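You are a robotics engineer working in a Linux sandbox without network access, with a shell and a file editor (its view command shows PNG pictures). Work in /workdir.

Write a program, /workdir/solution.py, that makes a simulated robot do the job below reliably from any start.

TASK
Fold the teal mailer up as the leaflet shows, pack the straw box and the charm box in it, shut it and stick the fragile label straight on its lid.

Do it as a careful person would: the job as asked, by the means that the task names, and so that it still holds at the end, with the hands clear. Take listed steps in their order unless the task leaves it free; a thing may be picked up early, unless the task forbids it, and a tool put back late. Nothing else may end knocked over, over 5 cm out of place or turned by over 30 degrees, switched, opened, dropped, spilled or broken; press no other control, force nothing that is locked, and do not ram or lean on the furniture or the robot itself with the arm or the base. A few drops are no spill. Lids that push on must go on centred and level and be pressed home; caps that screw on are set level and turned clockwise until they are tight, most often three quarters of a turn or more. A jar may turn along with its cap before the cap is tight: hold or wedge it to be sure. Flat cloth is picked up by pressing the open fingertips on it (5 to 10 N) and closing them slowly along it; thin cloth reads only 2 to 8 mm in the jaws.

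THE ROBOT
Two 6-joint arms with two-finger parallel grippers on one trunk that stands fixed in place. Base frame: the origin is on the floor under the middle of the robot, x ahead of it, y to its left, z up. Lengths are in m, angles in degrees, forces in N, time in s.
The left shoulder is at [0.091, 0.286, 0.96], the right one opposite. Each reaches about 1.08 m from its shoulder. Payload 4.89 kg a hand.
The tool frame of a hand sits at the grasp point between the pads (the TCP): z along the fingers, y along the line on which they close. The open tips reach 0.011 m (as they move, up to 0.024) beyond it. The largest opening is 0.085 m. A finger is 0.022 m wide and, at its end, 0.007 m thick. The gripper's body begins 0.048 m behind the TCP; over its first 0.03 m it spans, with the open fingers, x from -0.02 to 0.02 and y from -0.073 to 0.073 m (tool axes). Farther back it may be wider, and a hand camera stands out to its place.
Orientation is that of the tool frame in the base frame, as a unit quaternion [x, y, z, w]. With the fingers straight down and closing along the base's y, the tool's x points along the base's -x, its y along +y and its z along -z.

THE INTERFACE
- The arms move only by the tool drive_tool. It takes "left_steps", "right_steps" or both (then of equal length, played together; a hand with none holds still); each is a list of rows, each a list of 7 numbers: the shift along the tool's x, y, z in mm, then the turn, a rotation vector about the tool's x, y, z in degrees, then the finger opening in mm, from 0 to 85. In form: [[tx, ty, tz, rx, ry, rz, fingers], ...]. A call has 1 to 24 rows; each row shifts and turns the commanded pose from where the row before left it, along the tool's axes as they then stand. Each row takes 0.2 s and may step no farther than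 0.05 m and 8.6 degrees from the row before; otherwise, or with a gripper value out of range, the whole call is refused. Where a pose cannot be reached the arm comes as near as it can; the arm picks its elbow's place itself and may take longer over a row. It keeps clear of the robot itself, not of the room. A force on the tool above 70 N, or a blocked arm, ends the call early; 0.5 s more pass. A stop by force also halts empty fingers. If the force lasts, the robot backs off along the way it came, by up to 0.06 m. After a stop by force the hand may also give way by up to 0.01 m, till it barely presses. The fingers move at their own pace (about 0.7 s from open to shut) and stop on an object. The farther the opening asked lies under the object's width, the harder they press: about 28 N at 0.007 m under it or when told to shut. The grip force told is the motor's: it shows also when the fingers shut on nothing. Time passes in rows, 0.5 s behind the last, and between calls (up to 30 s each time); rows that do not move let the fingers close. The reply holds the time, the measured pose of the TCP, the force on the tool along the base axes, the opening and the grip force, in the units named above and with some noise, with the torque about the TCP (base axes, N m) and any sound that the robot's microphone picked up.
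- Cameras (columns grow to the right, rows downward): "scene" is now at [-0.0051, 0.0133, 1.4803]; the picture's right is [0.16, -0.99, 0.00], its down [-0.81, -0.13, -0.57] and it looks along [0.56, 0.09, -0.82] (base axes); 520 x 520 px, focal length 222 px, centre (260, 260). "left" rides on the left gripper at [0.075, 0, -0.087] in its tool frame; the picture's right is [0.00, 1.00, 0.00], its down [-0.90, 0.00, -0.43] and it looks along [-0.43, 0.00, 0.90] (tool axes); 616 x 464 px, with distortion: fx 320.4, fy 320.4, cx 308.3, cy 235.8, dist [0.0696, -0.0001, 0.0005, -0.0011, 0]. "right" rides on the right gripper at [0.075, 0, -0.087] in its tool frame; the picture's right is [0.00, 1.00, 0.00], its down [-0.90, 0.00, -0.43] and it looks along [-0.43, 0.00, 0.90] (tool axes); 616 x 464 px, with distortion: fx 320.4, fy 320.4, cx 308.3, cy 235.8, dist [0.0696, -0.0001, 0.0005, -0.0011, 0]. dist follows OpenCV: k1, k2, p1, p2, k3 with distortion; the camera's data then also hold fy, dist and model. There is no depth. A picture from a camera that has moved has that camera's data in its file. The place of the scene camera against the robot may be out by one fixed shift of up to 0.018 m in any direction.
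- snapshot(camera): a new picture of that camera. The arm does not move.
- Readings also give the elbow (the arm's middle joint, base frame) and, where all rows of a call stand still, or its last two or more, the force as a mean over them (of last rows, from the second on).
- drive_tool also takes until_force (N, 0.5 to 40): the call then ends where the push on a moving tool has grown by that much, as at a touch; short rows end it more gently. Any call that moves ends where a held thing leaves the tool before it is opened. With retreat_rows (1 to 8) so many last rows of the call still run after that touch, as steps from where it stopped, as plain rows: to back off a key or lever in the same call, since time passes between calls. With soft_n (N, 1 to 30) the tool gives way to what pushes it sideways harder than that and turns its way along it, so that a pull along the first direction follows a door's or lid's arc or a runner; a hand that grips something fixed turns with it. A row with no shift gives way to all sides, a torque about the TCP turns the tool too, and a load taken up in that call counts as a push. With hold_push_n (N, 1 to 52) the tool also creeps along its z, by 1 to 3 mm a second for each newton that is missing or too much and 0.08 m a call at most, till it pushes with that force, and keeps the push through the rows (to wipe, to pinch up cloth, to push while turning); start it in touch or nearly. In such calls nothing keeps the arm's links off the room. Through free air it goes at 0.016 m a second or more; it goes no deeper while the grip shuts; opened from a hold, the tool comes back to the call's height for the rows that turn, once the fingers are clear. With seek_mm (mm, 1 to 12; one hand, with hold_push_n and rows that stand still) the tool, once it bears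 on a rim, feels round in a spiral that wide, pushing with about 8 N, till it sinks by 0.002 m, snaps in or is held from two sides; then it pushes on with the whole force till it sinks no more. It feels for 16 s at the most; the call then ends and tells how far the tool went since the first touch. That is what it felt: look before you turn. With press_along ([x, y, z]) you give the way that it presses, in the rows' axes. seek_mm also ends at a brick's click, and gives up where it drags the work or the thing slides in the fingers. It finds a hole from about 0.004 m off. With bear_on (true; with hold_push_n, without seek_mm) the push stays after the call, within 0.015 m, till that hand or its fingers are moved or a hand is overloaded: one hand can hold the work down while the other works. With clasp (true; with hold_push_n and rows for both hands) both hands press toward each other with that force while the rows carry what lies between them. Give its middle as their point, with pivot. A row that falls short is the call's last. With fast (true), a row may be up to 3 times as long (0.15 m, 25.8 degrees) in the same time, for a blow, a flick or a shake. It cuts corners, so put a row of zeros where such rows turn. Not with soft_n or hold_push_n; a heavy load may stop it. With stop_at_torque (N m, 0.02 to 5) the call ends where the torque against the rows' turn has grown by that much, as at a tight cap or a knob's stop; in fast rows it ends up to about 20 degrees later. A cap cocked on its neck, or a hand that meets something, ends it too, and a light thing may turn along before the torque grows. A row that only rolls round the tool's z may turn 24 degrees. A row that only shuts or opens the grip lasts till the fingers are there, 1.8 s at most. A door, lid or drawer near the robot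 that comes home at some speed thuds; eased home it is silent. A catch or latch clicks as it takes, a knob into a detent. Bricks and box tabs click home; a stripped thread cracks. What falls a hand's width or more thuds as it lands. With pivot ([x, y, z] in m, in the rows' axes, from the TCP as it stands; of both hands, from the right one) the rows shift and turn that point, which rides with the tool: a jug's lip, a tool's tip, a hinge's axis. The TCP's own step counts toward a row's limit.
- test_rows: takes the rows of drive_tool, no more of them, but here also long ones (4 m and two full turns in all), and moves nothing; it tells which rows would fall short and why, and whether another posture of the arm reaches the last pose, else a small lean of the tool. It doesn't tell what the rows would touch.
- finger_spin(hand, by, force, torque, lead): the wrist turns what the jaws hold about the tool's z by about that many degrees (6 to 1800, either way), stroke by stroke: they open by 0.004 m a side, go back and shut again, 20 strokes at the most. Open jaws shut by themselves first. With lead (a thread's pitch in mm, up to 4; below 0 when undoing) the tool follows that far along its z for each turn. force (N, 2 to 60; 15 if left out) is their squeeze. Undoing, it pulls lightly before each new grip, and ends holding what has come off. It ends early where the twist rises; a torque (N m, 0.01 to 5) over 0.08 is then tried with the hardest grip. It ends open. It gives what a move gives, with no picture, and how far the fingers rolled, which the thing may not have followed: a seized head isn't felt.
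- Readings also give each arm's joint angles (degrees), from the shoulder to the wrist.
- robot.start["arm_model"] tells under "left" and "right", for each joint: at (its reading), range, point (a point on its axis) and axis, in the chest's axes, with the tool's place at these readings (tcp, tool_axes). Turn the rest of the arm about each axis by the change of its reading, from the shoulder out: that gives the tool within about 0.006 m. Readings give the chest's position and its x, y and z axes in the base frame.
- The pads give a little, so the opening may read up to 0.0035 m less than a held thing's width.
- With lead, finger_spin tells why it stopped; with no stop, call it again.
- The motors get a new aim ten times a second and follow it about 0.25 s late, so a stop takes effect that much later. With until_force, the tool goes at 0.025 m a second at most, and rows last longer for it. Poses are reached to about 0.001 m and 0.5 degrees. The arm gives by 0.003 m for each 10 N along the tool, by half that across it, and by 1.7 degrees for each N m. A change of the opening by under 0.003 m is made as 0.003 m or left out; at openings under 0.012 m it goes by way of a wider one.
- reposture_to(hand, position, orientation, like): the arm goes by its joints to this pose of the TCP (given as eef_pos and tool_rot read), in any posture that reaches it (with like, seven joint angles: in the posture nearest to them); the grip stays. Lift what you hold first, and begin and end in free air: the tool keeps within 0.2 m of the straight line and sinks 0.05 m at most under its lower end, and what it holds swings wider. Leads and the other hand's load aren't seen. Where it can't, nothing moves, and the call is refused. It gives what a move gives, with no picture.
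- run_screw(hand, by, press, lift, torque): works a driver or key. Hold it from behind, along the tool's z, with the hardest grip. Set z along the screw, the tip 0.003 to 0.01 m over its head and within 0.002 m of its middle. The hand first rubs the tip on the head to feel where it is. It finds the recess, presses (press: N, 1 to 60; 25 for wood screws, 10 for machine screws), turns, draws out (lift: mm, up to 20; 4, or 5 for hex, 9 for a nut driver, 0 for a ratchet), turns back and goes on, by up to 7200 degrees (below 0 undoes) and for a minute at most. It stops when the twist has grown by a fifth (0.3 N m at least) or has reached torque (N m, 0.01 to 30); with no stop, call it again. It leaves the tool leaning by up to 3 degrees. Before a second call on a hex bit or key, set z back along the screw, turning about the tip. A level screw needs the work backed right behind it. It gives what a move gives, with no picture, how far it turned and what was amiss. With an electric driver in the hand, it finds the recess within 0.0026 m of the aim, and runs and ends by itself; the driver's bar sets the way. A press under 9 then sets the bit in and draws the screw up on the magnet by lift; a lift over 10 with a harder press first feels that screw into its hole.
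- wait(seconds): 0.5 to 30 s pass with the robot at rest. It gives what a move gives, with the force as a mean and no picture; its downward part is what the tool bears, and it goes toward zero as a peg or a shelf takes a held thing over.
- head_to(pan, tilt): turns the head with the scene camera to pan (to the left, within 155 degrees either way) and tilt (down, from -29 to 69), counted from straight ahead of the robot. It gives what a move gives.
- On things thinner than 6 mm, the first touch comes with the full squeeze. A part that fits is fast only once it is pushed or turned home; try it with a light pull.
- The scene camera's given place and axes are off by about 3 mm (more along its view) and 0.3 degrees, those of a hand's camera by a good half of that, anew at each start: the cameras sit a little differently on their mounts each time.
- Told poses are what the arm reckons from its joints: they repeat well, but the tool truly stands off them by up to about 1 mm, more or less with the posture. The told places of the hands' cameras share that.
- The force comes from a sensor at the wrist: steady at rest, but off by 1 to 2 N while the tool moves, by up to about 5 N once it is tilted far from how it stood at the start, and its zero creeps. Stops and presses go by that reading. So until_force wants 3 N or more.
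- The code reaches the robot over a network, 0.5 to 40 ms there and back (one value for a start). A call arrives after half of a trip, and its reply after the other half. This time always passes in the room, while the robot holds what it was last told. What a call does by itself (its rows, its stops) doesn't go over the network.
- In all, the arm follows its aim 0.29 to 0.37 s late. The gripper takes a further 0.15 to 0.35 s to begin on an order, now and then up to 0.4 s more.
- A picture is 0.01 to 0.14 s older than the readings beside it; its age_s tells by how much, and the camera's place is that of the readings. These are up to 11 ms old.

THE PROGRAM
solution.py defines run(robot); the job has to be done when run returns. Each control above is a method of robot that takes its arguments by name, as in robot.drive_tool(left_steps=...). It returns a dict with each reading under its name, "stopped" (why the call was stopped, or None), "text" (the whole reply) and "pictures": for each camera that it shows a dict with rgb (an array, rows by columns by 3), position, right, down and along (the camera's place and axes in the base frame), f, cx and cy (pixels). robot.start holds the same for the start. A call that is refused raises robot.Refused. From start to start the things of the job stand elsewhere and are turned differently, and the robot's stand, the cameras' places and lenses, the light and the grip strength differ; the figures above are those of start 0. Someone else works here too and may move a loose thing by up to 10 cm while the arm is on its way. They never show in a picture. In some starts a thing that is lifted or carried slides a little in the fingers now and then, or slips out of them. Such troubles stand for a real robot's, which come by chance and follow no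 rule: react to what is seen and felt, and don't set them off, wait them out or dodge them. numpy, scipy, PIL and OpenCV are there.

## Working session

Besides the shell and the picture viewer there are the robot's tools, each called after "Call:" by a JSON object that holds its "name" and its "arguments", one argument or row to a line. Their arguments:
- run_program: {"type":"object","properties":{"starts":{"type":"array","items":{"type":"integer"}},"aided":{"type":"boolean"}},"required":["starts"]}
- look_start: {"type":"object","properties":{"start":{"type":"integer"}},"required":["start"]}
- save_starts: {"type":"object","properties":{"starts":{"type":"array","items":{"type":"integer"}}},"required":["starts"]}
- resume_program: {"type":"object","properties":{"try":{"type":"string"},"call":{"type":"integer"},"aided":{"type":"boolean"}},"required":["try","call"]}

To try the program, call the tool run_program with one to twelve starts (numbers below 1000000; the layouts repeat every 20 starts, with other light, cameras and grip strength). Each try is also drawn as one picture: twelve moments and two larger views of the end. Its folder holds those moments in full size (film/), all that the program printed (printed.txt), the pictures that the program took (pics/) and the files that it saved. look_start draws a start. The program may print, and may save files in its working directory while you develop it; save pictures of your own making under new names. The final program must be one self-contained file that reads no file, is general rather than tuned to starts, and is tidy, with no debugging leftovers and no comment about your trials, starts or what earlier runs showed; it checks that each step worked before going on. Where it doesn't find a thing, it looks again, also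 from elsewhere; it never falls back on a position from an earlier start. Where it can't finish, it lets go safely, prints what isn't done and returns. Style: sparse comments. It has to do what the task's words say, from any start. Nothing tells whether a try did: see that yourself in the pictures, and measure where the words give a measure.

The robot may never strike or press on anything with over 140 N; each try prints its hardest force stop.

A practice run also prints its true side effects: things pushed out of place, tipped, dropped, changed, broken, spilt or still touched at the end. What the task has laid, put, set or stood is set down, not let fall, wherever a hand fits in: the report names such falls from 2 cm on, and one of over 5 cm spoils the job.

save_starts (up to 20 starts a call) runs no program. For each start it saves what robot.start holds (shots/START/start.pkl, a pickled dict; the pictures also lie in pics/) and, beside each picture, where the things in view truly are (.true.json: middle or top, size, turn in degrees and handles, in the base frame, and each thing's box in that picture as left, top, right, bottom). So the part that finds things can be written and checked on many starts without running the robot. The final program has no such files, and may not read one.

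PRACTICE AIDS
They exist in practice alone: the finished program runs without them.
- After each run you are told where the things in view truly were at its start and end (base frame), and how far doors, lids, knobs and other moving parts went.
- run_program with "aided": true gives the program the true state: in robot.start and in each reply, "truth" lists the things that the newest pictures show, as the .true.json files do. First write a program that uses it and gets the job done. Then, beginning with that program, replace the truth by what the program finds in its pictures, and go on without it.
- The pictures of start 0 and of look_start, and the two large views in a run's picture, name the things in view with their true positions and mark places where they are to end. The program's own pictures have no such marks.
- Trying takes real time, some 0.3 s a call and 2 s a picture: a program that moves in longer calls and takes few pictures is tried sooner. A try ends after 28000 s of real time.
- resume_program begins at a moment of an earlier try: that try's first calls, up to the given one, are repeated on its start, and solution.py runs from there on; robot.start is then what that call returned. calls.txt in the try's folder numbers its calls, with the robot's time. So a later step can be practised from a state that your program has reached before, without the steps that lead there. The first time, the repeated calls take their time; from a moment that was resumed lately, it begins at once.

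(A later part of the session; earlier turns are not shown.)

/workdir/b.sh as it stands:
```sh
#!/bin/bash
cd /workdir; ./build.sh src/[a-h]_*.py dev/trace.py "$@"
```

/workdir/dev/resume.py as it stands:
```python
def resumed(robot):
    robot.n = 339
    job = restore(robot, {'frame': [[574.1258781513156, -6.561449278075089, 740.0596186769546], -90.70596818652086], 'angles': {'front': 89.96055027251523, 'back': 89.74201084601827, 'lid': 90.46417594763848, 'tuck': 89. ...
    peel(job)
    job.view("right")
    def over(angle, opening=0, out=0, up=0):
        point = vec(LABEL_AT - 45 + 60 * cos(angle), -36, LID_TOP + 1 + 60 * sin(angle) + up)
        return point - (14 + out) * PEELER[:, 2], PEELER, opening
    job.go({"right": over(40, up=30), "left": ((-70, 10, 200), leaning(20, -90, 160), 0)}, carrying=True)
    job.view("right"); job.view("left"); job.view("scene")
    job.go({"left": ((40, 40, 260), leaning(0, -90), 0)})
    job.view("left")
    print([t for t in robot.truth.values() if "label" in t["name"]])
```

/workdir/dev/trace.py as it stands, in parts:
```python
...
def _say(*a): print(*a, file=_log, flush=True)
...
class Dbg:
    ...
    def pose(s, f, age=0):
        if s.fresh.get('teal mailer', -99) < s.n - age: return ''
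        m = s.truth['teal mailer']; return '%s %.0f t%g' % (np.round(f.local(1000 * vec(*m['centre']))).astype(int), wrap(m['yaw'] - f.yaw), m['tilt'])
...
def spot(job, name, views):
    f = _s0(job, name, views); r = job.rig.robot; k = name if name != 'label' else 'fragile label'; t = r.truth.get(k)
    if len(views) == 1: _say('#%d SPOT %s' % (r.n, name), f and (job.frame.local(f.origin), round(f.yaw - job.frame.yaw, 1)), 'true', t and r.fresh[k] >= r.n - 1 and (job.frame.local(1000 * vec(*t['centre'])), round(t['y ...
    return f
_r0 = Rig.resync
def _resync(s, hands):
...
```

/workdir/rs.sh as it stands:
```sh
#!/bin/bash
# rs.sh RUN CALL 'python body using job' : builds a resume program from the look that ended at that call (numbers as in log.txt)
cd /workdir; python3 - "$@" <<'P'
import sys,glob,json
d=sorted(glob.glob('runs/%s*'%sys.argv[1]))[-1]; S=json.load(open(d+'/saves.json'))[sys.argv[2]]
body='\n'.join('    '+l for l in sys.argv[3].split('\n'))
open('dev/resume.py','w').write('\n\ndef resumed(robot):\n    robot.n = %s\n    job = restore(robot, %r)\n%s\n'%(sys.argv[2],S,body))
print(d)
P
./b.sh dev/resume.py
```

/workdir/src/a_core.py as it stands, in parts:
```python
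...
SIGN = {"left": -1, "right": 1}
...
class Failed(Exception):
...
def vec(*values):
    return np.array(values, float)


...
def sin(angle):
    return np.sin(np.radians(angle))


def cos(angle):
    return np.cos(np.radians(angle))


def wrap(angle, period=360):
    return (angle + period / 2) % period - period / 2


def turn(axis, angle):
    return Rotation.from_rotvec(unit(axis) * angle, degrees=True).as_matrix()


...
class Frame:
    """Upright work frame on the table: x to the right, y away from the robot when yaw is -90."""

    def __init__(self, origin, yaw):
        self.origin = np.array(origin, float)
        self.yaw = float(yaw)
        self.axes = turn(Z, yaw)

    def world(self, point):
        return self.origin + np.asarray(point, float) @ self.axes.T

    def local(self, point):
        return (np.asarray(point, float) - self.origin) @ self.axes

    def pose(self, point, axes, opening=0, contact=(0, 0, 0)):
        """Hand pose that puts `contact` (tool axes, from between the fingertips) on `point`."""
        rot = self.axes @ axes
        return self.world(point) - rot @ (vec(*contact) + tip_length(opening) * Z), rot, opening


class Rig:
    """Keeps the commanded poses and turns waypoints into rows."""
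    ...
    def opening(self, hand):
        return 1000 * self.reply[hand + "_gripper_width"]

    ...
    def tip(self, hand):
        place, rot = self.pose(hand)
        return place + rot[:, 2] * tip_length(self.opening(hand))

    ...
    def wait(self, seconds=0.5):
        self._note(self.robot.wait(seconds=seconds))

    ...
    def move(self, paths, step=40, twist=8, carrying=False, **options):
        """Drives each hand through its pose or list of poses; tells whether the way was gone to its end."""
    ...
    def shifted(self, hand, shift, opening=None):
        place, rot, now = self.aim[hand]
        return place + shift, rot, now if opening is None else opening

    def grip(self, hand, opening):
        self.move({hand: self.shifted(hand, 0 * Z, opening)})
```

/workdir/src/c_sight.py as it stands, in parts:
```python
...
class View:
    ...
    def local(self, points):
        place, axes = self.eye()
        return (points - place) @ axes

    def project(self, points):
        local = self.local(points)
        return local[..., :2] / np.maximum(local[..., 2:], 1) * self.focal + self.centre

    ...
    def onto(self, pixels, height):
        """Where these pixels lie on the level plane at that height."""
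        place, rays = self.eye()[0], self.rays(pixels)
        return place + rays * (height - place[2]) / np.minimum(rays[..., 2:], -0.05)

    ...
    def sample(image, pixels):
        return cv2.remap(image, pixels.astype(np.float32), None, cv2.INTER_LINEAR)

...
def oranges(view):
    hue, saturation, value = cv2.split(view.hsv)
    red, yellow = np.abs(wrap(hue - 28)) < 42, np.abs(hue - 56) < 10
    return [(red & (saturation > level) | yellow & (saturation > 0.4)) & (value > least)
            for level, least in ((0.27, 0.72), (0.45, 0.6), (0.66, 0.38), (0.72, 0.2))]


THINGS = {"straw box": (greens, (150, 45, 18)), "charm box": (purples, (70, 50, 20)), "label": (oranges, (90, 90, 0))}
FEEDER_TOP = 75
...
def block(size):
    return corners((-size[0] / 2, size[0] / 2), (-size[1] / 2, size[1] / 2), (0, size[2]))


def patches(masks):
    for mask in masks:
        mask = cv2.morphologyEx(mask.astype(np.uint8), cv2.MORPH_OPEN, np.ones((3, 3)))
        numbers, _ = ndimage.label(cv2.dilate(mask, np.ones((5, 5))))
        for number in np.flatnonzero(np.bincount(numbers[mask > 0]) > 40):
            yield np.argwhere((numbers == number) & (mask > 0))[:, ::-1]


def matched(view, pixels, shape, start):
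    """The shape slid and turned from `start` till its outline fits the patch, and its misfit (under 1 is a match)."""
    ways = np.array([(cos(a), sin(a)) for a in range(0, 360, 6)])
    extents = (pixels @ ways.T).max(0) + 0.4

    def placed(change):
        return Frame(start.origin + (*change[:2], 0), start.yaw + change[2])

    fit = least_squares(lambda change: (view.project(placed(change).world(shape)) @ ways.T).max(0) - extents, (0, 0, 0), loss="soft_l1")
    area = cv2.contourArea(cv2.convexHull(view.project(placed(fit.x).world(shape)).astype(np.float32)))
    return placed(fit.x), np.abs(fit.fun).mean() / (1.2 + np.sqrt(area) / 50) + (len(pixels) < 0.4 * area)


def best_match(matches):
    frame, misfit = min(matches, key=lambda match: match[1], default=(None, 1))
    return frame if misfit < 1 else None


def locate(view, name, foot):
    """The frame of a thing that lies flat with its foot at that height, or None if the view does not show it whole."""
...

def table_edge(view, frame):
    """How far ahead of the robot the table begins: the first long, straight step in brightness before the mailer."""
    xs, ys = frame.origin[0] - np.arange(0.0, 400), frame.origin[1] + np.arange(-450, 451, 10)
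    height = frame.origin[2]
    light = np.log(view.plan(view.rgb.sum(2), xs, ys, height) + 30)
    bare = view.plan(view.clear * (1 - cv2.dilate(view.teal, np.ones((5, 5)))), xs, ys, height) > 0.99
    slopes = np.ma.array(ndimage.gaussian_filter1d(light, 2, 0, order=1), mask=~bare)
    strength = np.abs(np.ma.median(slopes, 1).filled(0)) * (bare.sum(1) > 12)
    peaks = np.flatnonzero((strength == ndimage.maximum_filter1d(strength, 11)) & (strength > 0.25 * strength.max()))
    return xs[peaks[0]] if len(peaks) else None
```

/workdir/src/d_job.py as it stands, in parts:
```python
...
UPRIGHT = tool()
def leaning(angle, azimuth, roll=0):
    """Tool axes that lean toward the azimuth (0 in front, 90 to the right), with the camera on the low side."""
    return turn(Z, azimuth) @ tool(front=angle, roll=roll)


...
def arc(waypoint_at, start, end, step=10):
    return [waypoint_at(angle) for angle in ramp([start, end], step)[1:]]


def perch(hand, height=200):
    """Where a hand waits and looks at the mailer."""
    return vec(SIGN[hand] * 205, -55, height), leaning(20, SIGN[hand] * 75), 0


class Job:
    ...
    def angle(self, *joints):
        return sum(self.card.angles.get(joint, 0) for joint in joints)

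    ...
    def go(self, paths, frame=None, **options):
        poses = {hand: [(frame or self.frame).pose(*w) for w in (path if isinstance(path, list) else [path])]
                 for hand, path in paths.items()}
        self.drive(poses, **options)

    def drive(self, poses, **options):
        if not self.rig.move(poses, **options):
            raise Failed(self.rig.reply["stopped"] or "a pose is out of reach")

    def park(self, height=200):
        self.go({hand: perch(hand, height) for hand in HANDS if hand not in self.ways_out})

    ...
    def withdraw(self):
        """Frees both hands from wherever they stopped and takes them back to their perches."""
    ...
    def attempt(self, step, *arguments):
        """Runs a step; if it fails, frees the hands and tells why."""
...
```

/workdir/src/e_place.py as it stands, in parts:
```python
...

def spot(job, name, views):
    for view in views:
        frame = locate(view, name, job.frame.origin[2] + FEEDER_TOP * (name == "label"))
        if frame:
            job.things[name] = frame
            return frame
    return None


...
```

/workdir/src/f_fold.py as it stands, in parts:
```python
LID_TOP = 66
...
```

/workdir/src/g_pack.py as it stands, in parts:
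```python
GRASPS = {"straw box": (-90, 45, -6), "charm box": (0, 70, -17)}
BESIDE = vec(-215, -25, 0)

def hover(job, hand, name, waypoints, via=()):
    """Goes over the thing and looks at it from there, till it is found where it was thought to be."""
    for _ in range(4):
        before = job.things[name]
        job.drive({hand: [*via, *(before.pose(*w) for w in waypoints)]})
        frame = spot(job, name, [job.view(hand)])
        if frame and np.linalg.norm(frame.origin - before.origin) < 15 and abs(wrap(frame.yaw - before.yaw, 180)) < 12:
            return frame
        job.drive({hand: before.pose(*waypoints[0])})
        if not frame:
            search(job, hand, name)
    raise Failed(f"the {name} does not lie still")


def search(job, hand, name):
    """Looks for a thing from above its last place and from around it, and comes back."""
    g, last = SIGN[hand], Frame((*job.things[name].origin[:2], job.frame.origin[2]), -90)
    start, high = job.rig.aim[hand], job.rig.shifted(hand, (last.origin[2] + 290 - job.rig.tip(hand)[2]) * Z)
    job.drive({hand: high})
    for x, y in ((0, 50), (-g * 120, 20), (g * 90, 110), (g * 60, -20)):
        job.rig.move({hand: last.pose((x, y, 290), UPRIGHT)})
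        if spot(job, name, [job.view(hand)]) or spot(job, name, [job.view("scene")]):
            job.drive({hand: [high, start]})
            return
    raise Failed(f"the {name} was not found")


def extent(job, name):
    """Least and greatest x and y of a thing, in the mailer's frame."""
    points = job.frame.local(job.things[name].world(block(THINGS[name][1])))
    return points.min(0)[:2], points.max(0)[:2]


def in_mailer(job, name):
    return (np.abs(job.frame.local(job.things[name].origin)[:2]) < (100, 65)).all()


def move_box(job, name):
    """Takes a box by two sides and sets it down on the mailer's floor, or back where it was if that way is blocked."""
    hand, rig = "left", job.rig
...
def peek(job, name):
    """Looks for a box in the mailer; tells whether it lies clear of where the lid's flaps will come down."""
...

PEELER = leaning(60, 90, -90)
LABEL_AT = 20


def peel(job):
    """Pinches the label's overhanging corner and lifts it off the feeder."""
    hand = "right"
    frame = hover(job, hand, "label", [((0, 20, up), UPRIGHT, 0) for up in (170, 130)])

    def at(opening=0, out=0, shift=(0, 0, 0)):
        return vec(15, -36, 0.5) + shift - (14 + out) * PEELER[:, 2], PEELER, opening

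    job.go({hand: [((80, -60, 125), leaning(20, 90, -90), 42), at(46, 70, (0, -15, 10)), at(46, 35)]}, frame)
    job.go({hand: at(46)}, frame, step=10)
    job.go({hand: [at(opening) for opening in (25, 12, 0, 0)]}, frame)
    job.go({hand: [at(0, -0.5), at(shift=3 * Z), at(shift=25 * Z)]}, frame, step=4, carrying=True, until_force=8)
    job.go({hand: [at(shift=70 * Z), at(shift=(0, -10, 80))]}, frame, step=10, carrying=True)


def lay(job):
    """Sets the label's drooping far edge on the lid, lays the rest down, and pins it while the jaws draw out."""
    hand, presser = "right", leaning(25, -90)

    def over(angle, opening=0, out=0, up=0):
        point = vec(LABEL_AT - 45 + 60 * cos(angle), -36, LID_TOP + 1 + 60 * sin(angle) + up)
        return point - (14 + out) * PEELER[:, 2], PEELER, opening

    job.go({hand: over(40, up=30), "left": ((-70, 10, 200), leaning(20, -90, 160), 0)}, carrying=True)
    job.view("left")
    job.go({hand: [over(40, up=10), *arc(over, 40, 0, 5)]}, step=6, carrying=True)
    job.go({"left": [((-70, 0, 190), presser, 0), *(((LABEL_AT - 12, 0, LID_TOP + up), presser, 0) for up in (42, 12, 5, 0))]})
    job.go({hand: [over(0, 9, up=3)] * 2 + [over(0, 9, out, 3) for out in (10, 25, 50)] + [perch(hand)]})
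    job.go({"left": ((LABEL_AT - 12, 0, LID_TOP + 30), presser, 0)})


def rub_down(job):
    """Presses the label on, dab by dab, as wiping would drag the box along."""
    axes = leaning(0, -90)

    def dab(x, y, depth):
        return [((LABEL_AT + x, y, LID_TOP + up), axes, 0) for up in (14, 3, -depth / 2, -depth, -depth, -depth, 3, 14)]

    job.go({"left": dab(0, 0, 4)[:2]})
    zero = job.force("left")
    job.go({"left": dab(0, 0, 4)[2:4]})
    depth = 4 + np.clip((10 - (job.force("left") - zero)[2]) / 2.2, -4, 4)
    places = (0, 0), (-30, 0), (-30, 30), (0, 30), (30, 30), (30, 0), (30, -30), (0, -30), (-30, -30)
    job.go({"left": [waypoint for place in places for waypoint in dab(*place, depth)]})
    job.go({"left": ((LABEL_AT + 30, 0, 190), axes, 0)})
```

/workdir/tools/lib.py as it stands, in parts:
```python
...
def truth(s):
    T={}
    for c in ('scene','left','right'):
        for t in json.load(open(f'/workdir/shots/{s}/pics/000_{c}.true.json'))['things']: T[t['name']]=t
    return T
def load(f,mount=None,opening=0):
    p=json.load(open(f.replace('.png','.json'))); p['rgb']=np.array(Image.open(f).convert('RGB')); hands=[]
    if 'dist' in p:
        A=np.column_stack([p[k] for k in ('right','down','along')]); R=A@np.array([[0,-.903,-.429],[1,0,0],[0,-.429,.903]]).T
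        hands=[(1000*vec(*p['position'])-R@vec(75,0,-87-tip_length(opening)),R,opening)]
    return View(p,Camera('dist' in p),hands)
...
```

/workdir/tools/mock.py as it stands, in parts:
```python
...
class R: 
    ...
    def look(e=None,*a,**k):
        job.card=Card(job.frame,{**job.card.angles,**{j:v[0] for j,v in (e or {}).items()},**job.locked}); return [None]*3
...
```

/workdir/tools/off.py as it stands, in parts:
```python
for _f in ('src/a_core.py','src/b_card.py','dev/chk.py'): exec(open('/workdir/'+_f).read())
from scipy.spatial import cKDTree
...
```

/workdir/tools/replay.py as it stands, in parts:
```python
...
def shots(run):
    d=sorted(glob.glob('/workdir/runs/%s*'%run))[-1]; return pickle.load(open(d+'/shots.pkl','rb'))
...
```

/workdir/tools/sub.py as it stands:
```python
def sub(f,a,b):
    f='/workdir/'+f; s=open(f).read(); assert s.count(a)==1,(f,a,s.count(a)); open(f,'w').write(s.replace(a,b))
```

```bash
cd /workdir && python3 - <<'P'
exec(open('tools/sub.py').read())
s=open('src/g_pack.py').read()
a=s.index('PEELER ='); b=s.index('def rub_down')
s=s[:a]+'''PEELER = leaning(60, 90, -90)
LABEL_AT = 20
HANGING = np.array([(36, 41, -5), (25, -22, 13), (10, -46, 1), (-54, -45, -30), (-38, 40, -51)])


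def peel(job):
    """Pinches the label's overhanging corner and lifts it off the feeder."""
    hand = "right"
    frame = hover(job, hand, "label", [((0, 20, up), UPRIGHT, 0) for up in (170, 130)])

    def at(opening=0, out=0, shift=(0, 0, 0)):
        return vec(15, -36, 0.5) + shift - (14 + out) * PEELER[:, 2], PEELER, opening

    job.go({hand: [((80, -60, 125), leaning(20, 90, -90), 42), at(46, 70, (0, -15, 45))]}, frame)
    job.go({hand: [at(46, 55, (0, -5, 10)), at(46, 35), at(46)]}, frame, until_force=7)
    job.go({hand: [at(opening) for opening in (25, 12, 0, 0)]}, frame)
    if job.rig.opening(hand) > 2:
        raise Failed("more than the label is in the jaws")
    job.go({hand: [at(0, -0.5), at(shift=3 * Z), at(shift=25 * Z)]}, frame, step=4, carrying=True, until_force=8)
    job.go({hand: [at(shift=70 * Z), at(shift=(0, -10, 80))]}, frame, step=10, carrying=True)


def over_lid(angle, opening=0, out=0, up=0):
    """Where the jaws hold the label when its far edge is on the lid and the rest rises at that angle."""
    point = vec(LABEL_AT - 45 + 60 * cos(angle), -36, LID_TOP + 1 + 60 * sin(angle) + up)
    return point - (14 + out) * PEELER[:, 2], PEELER, opening


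def line_up(job):
    """Holds the label over the lid and shifts it till it is seen to hang square; gives the frame to lay it in."""
    frame = job.frame
    wanted = Frame(frame.world(over_lid(40, out=-14, up=30)[0] * (1, 0, 1)), frame.yaw)
    for _ in range(4):
        job.go({"left": ((-70, 10, 200), leaning(20, -90, 160), 0)}, carrying=True)
        job.go({"right": over_lid(40, up=30)}, frame, carrying=True)
        view = job.view("left")
        seen = best_match(matched(view, pixels, HANGING, wanted) for pixels in patches(oranges(view)) if len(pixels) > 3000)
        if not seen:
            if job.rig.opening("right") < 0.15:
                raise Failed("the label is not in the jaws")
            break
        swing = wanted.yaw - seen.yaw
        frame = Frame(wanted.origin + turn(Z, swing) @ (frame.origin - seen.origin), frame.yaw + swing)
        if abs(swing) < 3 and np.linalg.norm(seen.origin - wanted.origin) < 5:
            break
    return frame


def lay(job, frame):
    """Sets the label's drooping far edge on the lid, lays the rest down, and pins it while the jaws draw out."""
    presser = leaning(25, -90)
    job.go({"right": [over_lid(40, up=10), *arc(over_lid, 40, 0, 5)]}, frame, step=6)
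    job.go({"left": [((-70, 0, 190), presser, 0), *(((LABEL_AT - 12, 0, LID_TOP + up), presser, 0) for up in (42, 12, 5, 0))]})
    job.go({"right": [over_lid(0, 9, out, 3) for out in (0, 0, 10, 25, 50)]}, frame)
    job.go({"left": ((LABEL_AT - 12, 0, LID_TOP + 30), presser, 0), "right": perch("right")})


def stick_label(job):
    peel(job)
    lay(job, line_up(job))


'''+s[b:]
open('src/g_pack.py','w').write(s)
sub('src/h_main.py','''    peel(job)
    lay(job)
    rub_down(job)
    label = locate(job.view("left"), "label", job.frame.origin[2] + LID_TOP)
    job.park()
    job.look()
    if not label or abs(wrap(label.yaw - job.frame.yaw, 90)) > 5:
        raise Failed("the label is not seen straight on the lid")
''','''    for _ in range(4):
        trouble = job.attempt(stick_label)
        if not trouble or label_on_lid(job):
            break
    else:
        raise Failed(f"the label is not on the lid ({trouble})")
    rub_down(job)
    label = label_on_lid(job)
    if not label or abs(wrap(label.yaw - job.frame.yaw, 90)) > 5:
        raise Failed("the label is not seen straight on the lid")
''')
sub('src/g_pack.py','''    job.go({"left": ((LABEL_AT + 30, 0, 190), axes, 0)})
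''','''

def label_on_lid(job):
    job.go({"left": ((LABEL_AT + 30, 0, 190), leaning(0, -90), 0)})
    above = job.view("left")
    job.park()
    for view in (above, *job.look()[::-1]):
        label = locate(view, "label", job.frame.origin[2] + LID_TOP)
        if label and (np.abs(job.frame.local(label.origin)[:2]) < (60, 28)).all():
            return label
    return None
''')
sub('src/g_pack.py','''    job.go({"left": [waypoint for place in places for waypoint in dab(*place, depth)]})
''','''    job.go({"left": [waypoint for place in places for waypoint in dab(*place, depth)] + [((LABEL_AT, 0, 150), axes, 0)]})
''')
sub('dev/trace.py',"    if len(views) == 1: _say(","    if len(views) <= 2: _say(")
P
cat > dev/drop.py <<'P'


def drop(job, name, x, up=88):
    hand, rig = "left", job.rig
    azimuth, width, y = GRASPS[name]
    axes = leaning(0, azimuth)
    frame = hover(job, hand, name, [((0, 0, u), axes, min(85, width + 28)) for u in (150, 80)], [job.frame.pose(BESIDE + 150 * Z, axes, width)])
    job.go({hand: [((0, 0, u), axes, min(85, width + (9 if in_mailer(job, name) else 28))) for u in (80, 30, 8)]}, frame)
    job.go({hand: [((0, 0, 8), axes, width - 8)] * 2 + [((0, 0, 88), axes, width - 8)]}, frame)
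    job.go({hand: ((x, y - 10, up), axes, width - 8)})
    rig.grip(hand, width + 6); rig.wait(1)
    job.withdraw(); job.look()
    t = rig.robot.truth[name]
    print(name, x, job.frame.local(1000 * vec(*t['centre'])).round(), round(wrap(t['yaw'] - job.frame.yaw, 180)), t.get('tilt'), t.get('foot_top_z'), rig.robot.n - rig.robot.fresh[name])
P
./rs.sh 078_start59 254 'for name, x in (("charm box", -215), ("straw box", -180), ("charm box", -125), ("straw box", -120), ("charm box", -100), ("straw box", -80)):
    try: drop(job, name, x)
    except Failed as e: print(name, x, e); job.withdraw()
    t = robot.truth[name]; job.things[name] = Frame((*(1000 * vec(*t["centre"]))[:2], job.frame.origin[2]), wrap(t["yaw"] + 90, 180) - 90)' && ./b.sh dev/drop.py dev/resume.py
```

```text
runs/078_start59
UNDEFINED drop in resumed
```

Call:
{"name": "resume_program", "arguments": {
  "try": "078_start59",
  "call": 254,
  "aided": true
}}

```text
start 59: the program ran to its end; ended at 670 s after 156 calls; force stops 0; side effects: order charms was dropped, not set down; straw box was let fall 3 cm into its place; charm box was let fall 8 cm into its place; picture: runs/080_start59/film.png
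truly, at the start (base frame, m): teal mailer middle [0.719, -0.037, 0.741], turned -127.0 degrees; straw box middle [0.637, 0.347, 0.749], turned -74.0 degrees; teal mailer inside top [0.723, -0.039, 0.743], turned -127.0 degrees; charm box middle [0.744, 0.37, 0.75], turned -95.0 degrees; fragile label middle [0.692, -0.36, 0.815], turned -106.0 degrees; teal mailer right back ear middle [0.715, -0.203, 0.741], turned to 0.0 degrees (shut 90.0, open 0.0); teal mailer right outer wall middle [0.634, -0.149, 0.741], turned to 0.0 degrees (shut 90.0, open 0.0); teal mailer right wall top middle [0.612, -0.177, 0.741], turned to 0.0 degrees (shut 90.0, open 0.0); teal mailer right inner wall middle [0.591, -0.205, 0.741], turned to 0.0 degrees (shut 90.0, open 0.0); label feeder middle [0.728, -0.37, 0.777], turned -106.0 degrees; teal mailer right lid wing middle [0.803, -0.253, 0.741], turned to 0.0 degrees (shut 90.0, open 0.0); teal mailer back wall middle [0.798, -0.097, 0.741], turned to -0.0 degrees (shut 90.0, open 0.0); teal mailer right front ear middle [0.56, -0.085, 0.741], turned to -0.0 degrees (shut 90.0, open 0.0); teal mailer lid middle [0.876, -0.156, 0.741], turned to 0.0 degrees (shut 90.0, open 0.0); teal mailer front wall middle [0.641, 0.023, 0.741], turned to 0.0 degrees (shut 90.0, open 0.0); teal mailer tuck flap middle [0.95, -0.213, 0.741], turned to -0.0 degrees (shut 90.0, open 0.0)
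truly, at the end (base frame, m): teal mailer middle [0.575, -0.006, 0.741], turned -91.0 degrees; straw box middle [0.561, 0.177, 0.792], turned -91.0 degrees; teal mailer inside top [0.579, -0.006, 0.743], turned -91.0 degrees; charm box middle [0.55, 0.209, 0.75], turned -89.0 degrees; fragile label middle [0.692, -0.36, 0.815], turned -106.0 degrees; teal mailer right lid wing middle [0.641, -0.128, 0.873], turned to 0.1 degrees (shut 90.0, open 0.0); teal mailer left lid wing middle [0.643, 0.115, 0.873], turned to 0.5 degrees (shut 90.0, open 0.0); teal mailer right wall top middle [0.573, -0.111, 0.806], turned to 93.7 degrees (shut 90.0, open 0.0); teal mailer left wall top middle [0.576, 0.1, 0.806], turned to 92.2 degrees (shut 90.0, open 0.0); teal mailer right front ear middle [0.537, -0.11, 0.773], turned to 89.6 degrees (shut 90.0, open 0.0); teal mailer right outer wall middle [0.573, -0.114, 0.774], turned to 89.6 degrees (shut 90.0, open 0.0); teal mailer left outer wall middle [0.576, 0.103, 0.774], turned to 89.6 degrees (shut 90.0, open 0.0); teal mailer left inner wall middle [0.576, 0.096, 0.774], turned to 87.1 degrees (shut 90.0, open 0.0); teal mailer right inner wall middle [0.573, -0.107, 0.774], turned to 85.6 degrees (shut 90.0, open 0.0); teal mailer right back ear middle [0.61, -0.111, 0.773], turned to 89.6 degrees (shut 90.0, open 0.0); teal mailer tuck flap middle [0.642, -0.007, 0.965], turned to 0.8 degrees (shut 90.0, open 0.0)
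truly, parts that move: teal mailer right back ear turns from 90 (shut) to 0 (open) degrees: 0 at the start, -57.2 to 167 on the way, 89.6 at the end; teal mailer right outer wall turns from 90 (shut) to 0 (open) degrees: 0 at the start, -0.1 to 90.6 on the way, 89.6 at the end; teal mailer right wall top turns from 90 (shut) to 0 (open) degrees: 0 at the start, -0.3 to 98.2 on the way, 93.7 at the end; teal mailer right inner wall turns from 90 (shut) to 0 (open) degrees: 0 at the start, 0 to 109.5 on the way, 85.6 at the end; teal mailer right lid wing turns from 90 (shut) to 0 (open) degrees: 0 at the start, 0 to 0.1 on the way, 0.1 at the end; teal mailer back wall turns from 90 (shut) to 0 (open) degrees: -0 at the start, -0 to 156 on the way, 89.3 at the end; teal mailer right front ear turns from 90 (shut) to 0 (open) degrees: -0 at the start, -10.7 to 164.1 on the way, 89.6 at the end; teal mailer lid turns from 90 (shut) to 0 (open) degrees: 0 at the start, -1.2 to 8.5 on the way, 0.5 at the end
charm box -215 [-215.  -28.   10.] 2 0 [0.74, 0.76] 0
straw box -180 [-182.  -17.   52.] 0 18 [0.76, 0.824] 0
charm box -125 the charm box was not found
straw box -120 the straw box does not lie still
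charm box -100 the charm box was not found
straw box -80 the straw box does not lie still
```

```bash
cd /workdir && cat > tools/placed.py <<'P'
exec(open('/workdir/tools/replay.py').read())
for pat in sys.argv[1:]:
  for d in sorted(glob.glob('runs/%s_*'%pat)):
    try: S=pickle.load(open(d+'/shots.pkl','rb'))
    except: continue
    out=[];last={}
    for x in S:
        if 'look' not in x or x['camera']!='right': continue
        m=x['truth']['teal mailer']; F=Frame(1000*vec(*m['centre']),m['yaw'])
        for n in ('straw box','charm box'):
            t=x['truth'].get(n)
            if not t: continue
            p=F.local(1000*vec(*t['centre']))
            if abs(p[0])<110 and abs(p[1])<70 and (n not in last or np.linalg.norm(p-last[n])>8) and len(out)<3:
                last[n]=p; out.append('%s %d,%d %d°'%(n[0],p[0],p[1],wrap(t['yaw']-F.yaw,180)))
    print(d[5:],' | '.join(out))
P
python3 tools/placed.py '07[1-8]'
```

```text
071_start20 s 0,-5 -1° | s 1,35 -1° | c -1,-14 -1°
071_start31 s 0,-7 0° | s 1,29 0° | c -3,-17 0°
071_start38 
072_start38 
073_start38 
074_start23 s 1,-5 0° | s 0,35 0° | c 0,-16 0°
074_start27 s 0,-7 0° | s 0,36 0° | c -1,-14 0°
074_start33 s -1,-6 0° | s -1,36 0° | c -2,-18 0°
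074_start38 s 0,-6 0° | s 0,36 1° | c 0,-14 1°
075_start33 
076_start33 
077_start41 s 1,-6 0° | s 1,35 0° | c -1,-15 0°
077_start42 s 0,-4 0° | s -1,38 0° | c -1,-14 0°
077_start44 s -1,-4 0° | s 0,37 0° | c 0,-15 0°
077_start45 s 0,-7 0° | s 0,35 0° | c -2,-15 0°
077_start48 s -1,-6 0° | s 0,38 0° | c -1,-16 0°
077_start49 s 0,-4 0° | s -1,35 0° | c -2,-16 1°
078_start46 s 0,-5 0° | s 0,39 0° | c -2,-14 0°
078_start50 s 0,-4 0° | s -1,38 1° | c -2,-14 1°
078_start52 s -1,-6 0° | s -2,37 0° | c 0,-14 0°
078_start54 s -1,-5 0° | s -2,36 0° | c -1,-14 -1°
078_start55 s 1,-5 -1° | s 0,37 0° | c -3,-16 1°
078_start56 s 0,-5 0° | s 0,38 0° | c 1,-16 0°
078_start57 s 0,-6 0° | s 0,35 0° | c -1,-16 0°
078_start59 s -1,-5 0° | s -1,36 1° | c -1,-16 0°
```

```bash
cd /workdir && python3 - <<'P'
exec(open('tools/sub.py').read())
sub('src/a_core.py','''    """Upright work frame on the table: x to the right, y away from the robot when yaw is -90."""

    def __init__(self, origin, yaw):
        self.origin = np.array(origin, float)
        self.yaw = float(yaw)
        self.axes = turn(Z, yaw)
''','''    """Work frame on the table: x to the right and y away from the robot when yaw is -90."""

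    def __init__(self, origin, yaw, tilt=(0, 0)):
        self.origin, self.yaw, self.tilt = vec(*origin), float(yaw), vec(*tilt)
        self.axes = turn(Z, yaw) @ Rotation.from_rotvec([*tilt, 0], degrees=True).as_matrix()
''')
s=open('src/c_sight.py').read()
a=s.index('def matched('); b=s.index('def table_edge')
s=s[:a]+'''def matched(sights, shape, start):
    """The shape's frame that fits its patch in each view, and the misfit (under 1 is a match).

    With one view the shape only slides and turns from `start`; with more it also rises and tilts."""
    ways = np.array([(cos(a), sin(a)) for a in range(0, 360, 6)]).T
    extents = np.concatenate([(pixels @ ways).max(0) + 0.4 for _, pixels in sights])

    def placed(change):
        x, y, yaw, z, *tilt = np.pad(change, (0, 6 - len(change)))
        return Frame(start.origin + (x, y, z), start.yaw + yaw, start.tilt + tilt)

    def misses(change):
        return np.concatenate([(view.project(placed(change).world(shape)) @ ways).max(0) for view, _ in sights]) - extents

    fit = least_squares(misses, np.zeros(3 if len(sights) == 1 else 6), loss="soft_l1", max_nfev=40)
    frame, (view, pixels) = placed(fit.x), sights[0]
    area = cv2.contourArea(cv2.convexHull(view.project(frame.world(shape)).astype(np.float32)))
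    return frame, np.abs(fit.fun).mean() / (1.2 + np.sqrt(area) / 50) + (len(pixels) < 0.4 * area)


def best_match(matches):
    frame, misfit = min(matches, key=lambda match: match[1], default=(None, 1))
    return frame if misfit < 1 else None


def candidates(view, name, foot):
    """Patches of about the thing's colour and size, each with a rough frame."""
    colours, size = THINGS[name]
    for pixels in patches(colours(view)):
        centre, (across, along), angle = cv2.minAreaRect(view.onto(pixels, foot + size[2])[:, :2].astype(np.float32))
        if 0.6 < max(across, along) / size[0] < 1.6 and view.sample(view.clear, pixels[None, :30000]).mean() > 0.8:
            yaw = wrap(angle + 90 * (along > across) + 90, 90 if size[0] == size[1] else 180) - 90
            yield pixels, Frame((*centre, foot), yaw)


def locate(view, name, foot):
    """The frame of a thing that lies flat with its foot at that height, or None if the view does not show it whole."""
    return best_match(matched([(view, pixels)], block(THINGS[name][1]), rough) for pixels, rough in candidates(view, name, foot))


def triangulate(views, name, near):
    """The frame of a thing that may lie tilted or on top of something, from two views."""
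    first, second = ([(pixels, rough) for pixels, rough in candidates(view, name, near[2])
                      if np.linalg.norm(rough.origin - near) < 70] for view in views)
    return best_match(matched(list(zip(views, (pixels, other))), block(THINGS[name][1]), Frame(rough.origin, rough.yaw, tilt))
                      for pixels, rough in first for other, _ in second for tilt in ((0, 20), (0, -20)))


'''+s[b:]
open('src/c_sight.py','w').write(s)
sub('src/g_pack.py','matched(view, pixels, HANGING','matched([(view, pixels)], HANGING')
sub('src/e_place.py','''def spot(job, name, views):
    for view in views:
        frame = locate(view, name, job.frame.origin[2] + FEEDER_TOP * (name == "label"))
''','''def foot(job, name):
    return job.frame.origin[2] + FEEDER_TOP * (name == "label")


def spot(job, name, views):
    for view in views:
        frame = locate(view, name, foot(job, name))
''')
s=open('src/g_pack.py').read()
a=s.index('def hover('); b=s.index('def extent')
s=s[:a]+'''def hover(job, hand, name, waypoints, via=()):
    """Goes over the thing and looks at it from there, till it is found where it was thought to be."""
    for _ in range(4):
        before = job.things[name]
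        job.drive({hand: [*via, *(before.pose(*w) for w in waypoints)]})
        frame = before if before.tilt.any() else spot(job, name, [job.view(hand)])
        if frame and np.linalg.norm(frame.origin - before.origin) < 15 and abs(wrap(frame.yaw - before.yaw, 180)) < 12:
            return frame
        job.drive({hand: before.pose(*waypoints[0])})
        search(job, hand, name)
    raise Failed(f"the {name} does not lie still")


def search(job, hand, name):
    """Finds a thing from high above its last place or around it, fixes its pose from two sides, and goes to the perch."""
    rig, level = job.rig, foot(job, name) + 15 * (name != "label")

    def view_from(place, x, y):
        rig.move({hand: Frame((*place[:2], job.frame.origin[2]), -90).pose((x, y, 290), UPRIGHT)})
        return job.view(hand)

    job.drive({hand: rig.shifted(hand, (job.frame.origin[2] + 290 - rig.tip(hand)[2]) * Z)})
    last, found = job.things[name].origin, None
    for inward, y in ((0, 50), (150, 20), (-90, 110), (280, -20), (-60, -20)):
        roughs = [rough.origin for _, rough in candidates(view_from(last, -SIGN[hand] * inward, y), name, level)]
        if roughs:
            near = min(roughs, key=lambda origin: np.linalg.norm(origin - last))
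            for reach in (80, 45):
                found = found or triangulate([view_from(near, x, 30) for x in (-reach, reach)], name, near)
        if found:
            break
    job.go({hand: [perch(hand, 290), perch(hand)]})
    if not found:
        raise Failed(f"the {name} was not found")
    flat = name == "label" or np.linalg.norm(found.tilt) < 9 and found.origin[2] < foot(job, name) + 10
    job.things[name] = Frame((*found.origin[:2], foot(job, name)), found.yaw) if flat else found


'''+s[b:]
open('src/g_pack.py','w').write(s)
sub('src/g_pack.py','''    for _ in range(4):
        trouble = job.attempt(move_box, name)
        if trouble:
            job.look()
        elif peek(job, name):
            return
    raise Failed(f"the {name} is not packed ({trouble or 'it is not seen in its place'})")
''','''    for _ in range(4):
        trouble = job.attempt(move_box, name)
        if not trouble and peek(job, name):
            return
        job.look()
        search(job, "left", name)
    if job.things[name].tilt.any() or not peek(job, name):
        raise Failed(f"the {name} is not packed ({trouble or 'it is not seen in its place'})")
''')
sub('dev/trace.py',"_r0 = Rig.resync","""_q0 = search
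def search(job, hand, name):
    _q0(job, hand, name); f = job.things[name]; t = job.rig.robot.truth.get(name if name != 'label' else 'fragile label')
    _say('#%d SEARCH %s' % (job.rig.robot.n, name), job.frame.local(f.world((0, 0, THINGS[name][1][2] / 2))), round(f.yaw - job.frame.yaw, 1), f.tilt, 'true', t and (job.frame.local(1000 * vec(*t['centre'])), round(t['yaw'] - job.frame.yaw, 1), t.get('tilt')))
_r0 = Rig.resync""")
P
sed -n '/^def move_box/,/^def nudge/p' src/g_pack.py
```

```text
def move_box(job, name):
    """Takes a box by two sides and sets it down on the mailer's floor, or back where it was if that way is blocked."""
    hand, rig = "left", job.rig
    azimuth, width, y = GRASPS[name]
    axes = leaning(0, azimuth)
    frame = hover(job, hand, name, [((0, 0, up), axes, min(85, width + 28)) for up in (150, 80)],
                  [job.frame.pose(BESIDE + 150 * Z, axes, width)])
    inside = in_mailer(job, name)
    wide = min(85, width + (9 if inside else 28))

    def held(where, *point):
        return *where.pose(point, axes, width)[:2], width - 8

    def carry(poses, **options):
        arrived = rig.move({hand: poses}, carrying=True, **options)
        if abs(rig.opening(hand) - width) > 5:
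            raise Failed(f"the {name} is not in the jaws")
        return arrived

    def lower(where, x, y, z):
        """Lowers the box till it stands, and lets go only if that is about at the foreseen height."""
        carry([held(where, x, y, z - 1)], until_force=4)
        if where.local(rig.tip(hand))[2] > z + 12:
            return False
        rig.grip(hand, width + 8)
        job.go({hand: [((x, y - 2, 35), axes, width + 8), ((x, y - 5, 110), axes, width + 8)]}, where)
        return True

    job.go({hand: [((0, 0, up), axes, wide) for up in ((80, 80) if inside else (55, 30))]}, frame)
    job.go({hand: ((0, 0, 8), axes, wide)}, frame, until_force=6)
    carry([held(frame, 0, 0, 8)] * 2)
    way = [held(frame, 0, 0, 85)] if inside else [held(frame, 0, 0, 45), *(held(job.frame, *BESIDE[:2], up) for up in (45, 88))]
    if carry([*way, held(job.frame, -60, y - 12, 88), held(job.frame, 0, y - 3, 85)]) and lower(job.frame, 0, y, 11):
        return
    carry([held(job.frame, 0, y - 5, 95), *way[::-1]])
    lower(frame, 0, 0, 8)
    raise Failed(f"the {name} does not go in")


def nudge(job):
```

```bash
cd /workdir && wc -l src/*.py dev/*.py && cat src/a_core.py
```

```text
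   173 src/a_core.py
    64 src/b_card.py
   355 src/c_sight.py
   156 src/d_job.py
   144 src/e_place.py
   351 src/f_fold.py
   216 src/g_pack.py
   109 src/h_main.py
    60 dev/chk.py
    38 dev/dbg.py
    14 dev/drop.py
    23 dev/e1.py
    19 dev/e2.py
    22 dev/e3.py
    16 dev/e4.py
    64 dev/job.py
    62 dev/lib0.py
    31 dev/lib1.py
     4 dev/main.py
    13 dev/main020.py
     9 dev/resume.py
   314 dev/steps.py
    63 dev/steps020.py
    30 dev/t1.py
    20 dev/t2.py
    52 dev/t3.py
    18 dev/t4.py
    95 dev/trace.py
  2535 total
"""Folds the teal mailer, packs both boxes, shuts it and labels it. Lengths are in mm, angles in degrees."""
import re

import cv2
import numpy as np
from scipy import ndimage
from scipy.optimize import least_squares
from scipy.spatial.transform import Rotation

HANDS = ("left", "right")
SIGN = {"left": -1, "right": 1}
OTHER = {"left": "right", "right": "left"}
X, Y, Z = np.eye(3)


class Failed(Exception):
    pass


def vec(*values):
    return np.array(values, float)


def unit(v):
    return np.asarray(v, float) / np.linalg.norm(v)


def sin(angle):
    return np.sin(np.radians(angle))


def cos(angle):
    return np.cos(np.radians(angle))


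def wrap(angle, period=360):
    return (angle + period / 2) % period - period / 2


def turn(axis, angle):
    return Rotation.from_rotvec(unit(axis) * angle, degrees=True).as_matrix()


def tool(right=0, front=0, roll=0):
    """Tool axes in a work frame: fingers down, camera in front, then rolled, and leaning right and to the front."""
    upright = np.column_stack([-Y, -X, -Z])
    lean = Rotation.from_rotvec([front, right, 0], degrees=True).as_matrix()
    return lean @ turn(Z, roll) @ upright


def tip_length(opening):
    """How far the fingertips reach beyond the TCP."""
    return np.sqrt(57.5 ** 2 - (opening / 2 - 5.7) ** 2) - 33


class Frame:
    """Work frame on the table: x to the right and y away from the robot when yaw is -90."""

    def __init__(self, origin, yaw, tilt=(0, 0)):
        self.origin, self.yaw, self.tilt = vec(*origin), float(yaw), vec(*tilt)
        self.axes = turn(Z, yaw) @ Rotation.from_rotvec([*tilt, 0], degrees=True).as_matrix()

    def world(self, point):
        return self.origin + np.asarray(point, float) @ self.axes.T

    def local(self, point):
        return (np.asarray(point, float) - self.origin) @ self.axes

    def pose(self, point, axes, opening=0, contact=(0, 0, 0)):
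        """Hand pose that puts `contact` (tool axes, from between the fingertips) on `point`."""
        rot = self.axes @ axes
        return self.world(point) - rot @ (vec(*contact) + tip_length(opening) * Z), rot, opening


class Rig:
    """Keeps the commanded poses and turns waypoints into rows."""

    def __init__(self, robot):
        self.robot = robot
        self.reply = robot.start
        self.short = False
        self.clicks = 0
        self.aim = {h: (*self.pose(h), min(85.0, self.opening(h))) for h in HANDS}

    def pose(self, hand):
        return 1000 * vec(*self.reply[hand + "_eef_pos"]), Rotation.from_quat(self.reply[hand + "_tool_rot"]).as_matrix()

    def opening(self, hand):
        return 1000 * self.reply[hand + "_gripper_width"]

    def force(self, hand):
        return vec(*self.reply[hand + "_ft_force"])

    def squeeze(self, hand):
        return self.reply[hand + "_gripper_force"]

    def tip(self, hand):
        place, rot = self.pose(hand)
        return place + rot[:, 2] * tip_length(self.opening(hand))

    def _note(self, reply):
        self.reply = reply
        self.clicks += sum(line.count("click") for line in reply["text"].splitlines() if line.startswith("heard"))

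    def wait(self, seconds=0.5):
        self._note(self.robot.wait(seconds=seconds))

    def picture(self, camera):
        return self.robot.snapshot(camera=camera)["pictures"][camera]

    def _steps(self, paths, step, twist):
        steps = {h: [self.aim[h]] for h in paths}
        for legs in zip(*paths.values()):
            spans, count = {}, 1
            for hand, (place, rot, opening) in zip(paths, legs):
                start, start_rot, _ = steps[hand][-1]
                swing = Rotation.from_matrix(start_rot.T @ rot).as_rotvec()
                spans[hand] = start, start_rot, place - start, swing, opening
                count = max(count, np.linalg.norm(place - start) / step, np.degrees(np.linalg.norm(swing)) / twist)
            count = int(np.ceil(count - 1e-6))
            for hand, (start, start_rot, shift, swing, opening) in spans.items():
                for part in np.arange(1, count + 1) / count:
                    rot = start_rot @ Rotation.from_rotvec(swing * part).as_matrix()
                    steps[hand].append((start + shift * part, rot, opening))
        return steps

    @staticmethod
    def _rows(steps):
        return [[*map(float, ra.T @ (pb - pa)), *map(float, Rotation.from_matrix(ra.T @ rb).as_rotvec(degrees=True)),
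                 float(opening)] for (pa, ra, _), (pb, rb, opening) in zip(steps, steps[1:])]

    def move(self, paths, step=40, twist=8, carrying=False, **options):
        """Drives each hand through its pose or list of poses; tells whether the way was gone to its end."""
        paths = {h: p if isinstance(p, list) else [p] for h, p in paths.items()}
        steps = self._steps(paths, step, twist)
        count = len(next(iter(steps.values()))) - 1
        for first in range(0, count, 24):
            part = {h: s[first:first + 25] for h, s in steps.items()}
            self._note(self.robot.drive_tool(**{h + "_steps": self._rows(s) for h, s in part.items()}, **options))
            self.aim.update({h: s[-1] for h, s in part.items()})
            stopped, meant = self.reply["stopped"], dict(self.aim)
            short = [h for h in paths if h + " hand out of reach" in self.reply["text"]]
            self.settle(*(HANDS if stopped else paths if "hold_push_n" in options else short))
            self.short = bool(short)
            if stopped and "held thing left" in stopped and not carrying and not short:
                # card that gives way between the jaws reads like a lost load
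                done = min(count, first + int(re.search(r"row (\d+)", stopped).group(1)))
                rest = {h: steps[h][done:] if h in steps else [meant[h]] * (count + 1 - done) for h in HANDS}
                return self.move(rest, step, twist, **options)
            if stopped or short:
                return False
        return True

    def settle(self, *hands):
        for hand in hands:
            self.aim[hand] = (*self.pose(hand), self.aim[hand][2])

    def astray(self, hand):
        (place, rot), aim = self.pose(hand), self.aim[hand]
        return np.linalg.norm(place - aim[0]) > 1.3 or Rotation.from_matrix(rot.T @ aim[1]).magnitude() > 0.012

    def resync(self, hands):
        """Takes up where free hands stand, as a stop under load leaves their commanded pose uncertain."""
        if any(map(self.astray, hands)):
            self.wait()
            self.settle(*filter(self.astray, hands))

    def shifted(self, hand, shift, opening=None):
        place, rot, now = self.aim[hand]
        return place + shift, rot, now if opening is None else opening

    def grip(self, hand, opening):
        self.move({hand: self.shifted(hand, 0 * Z, opening)})
```

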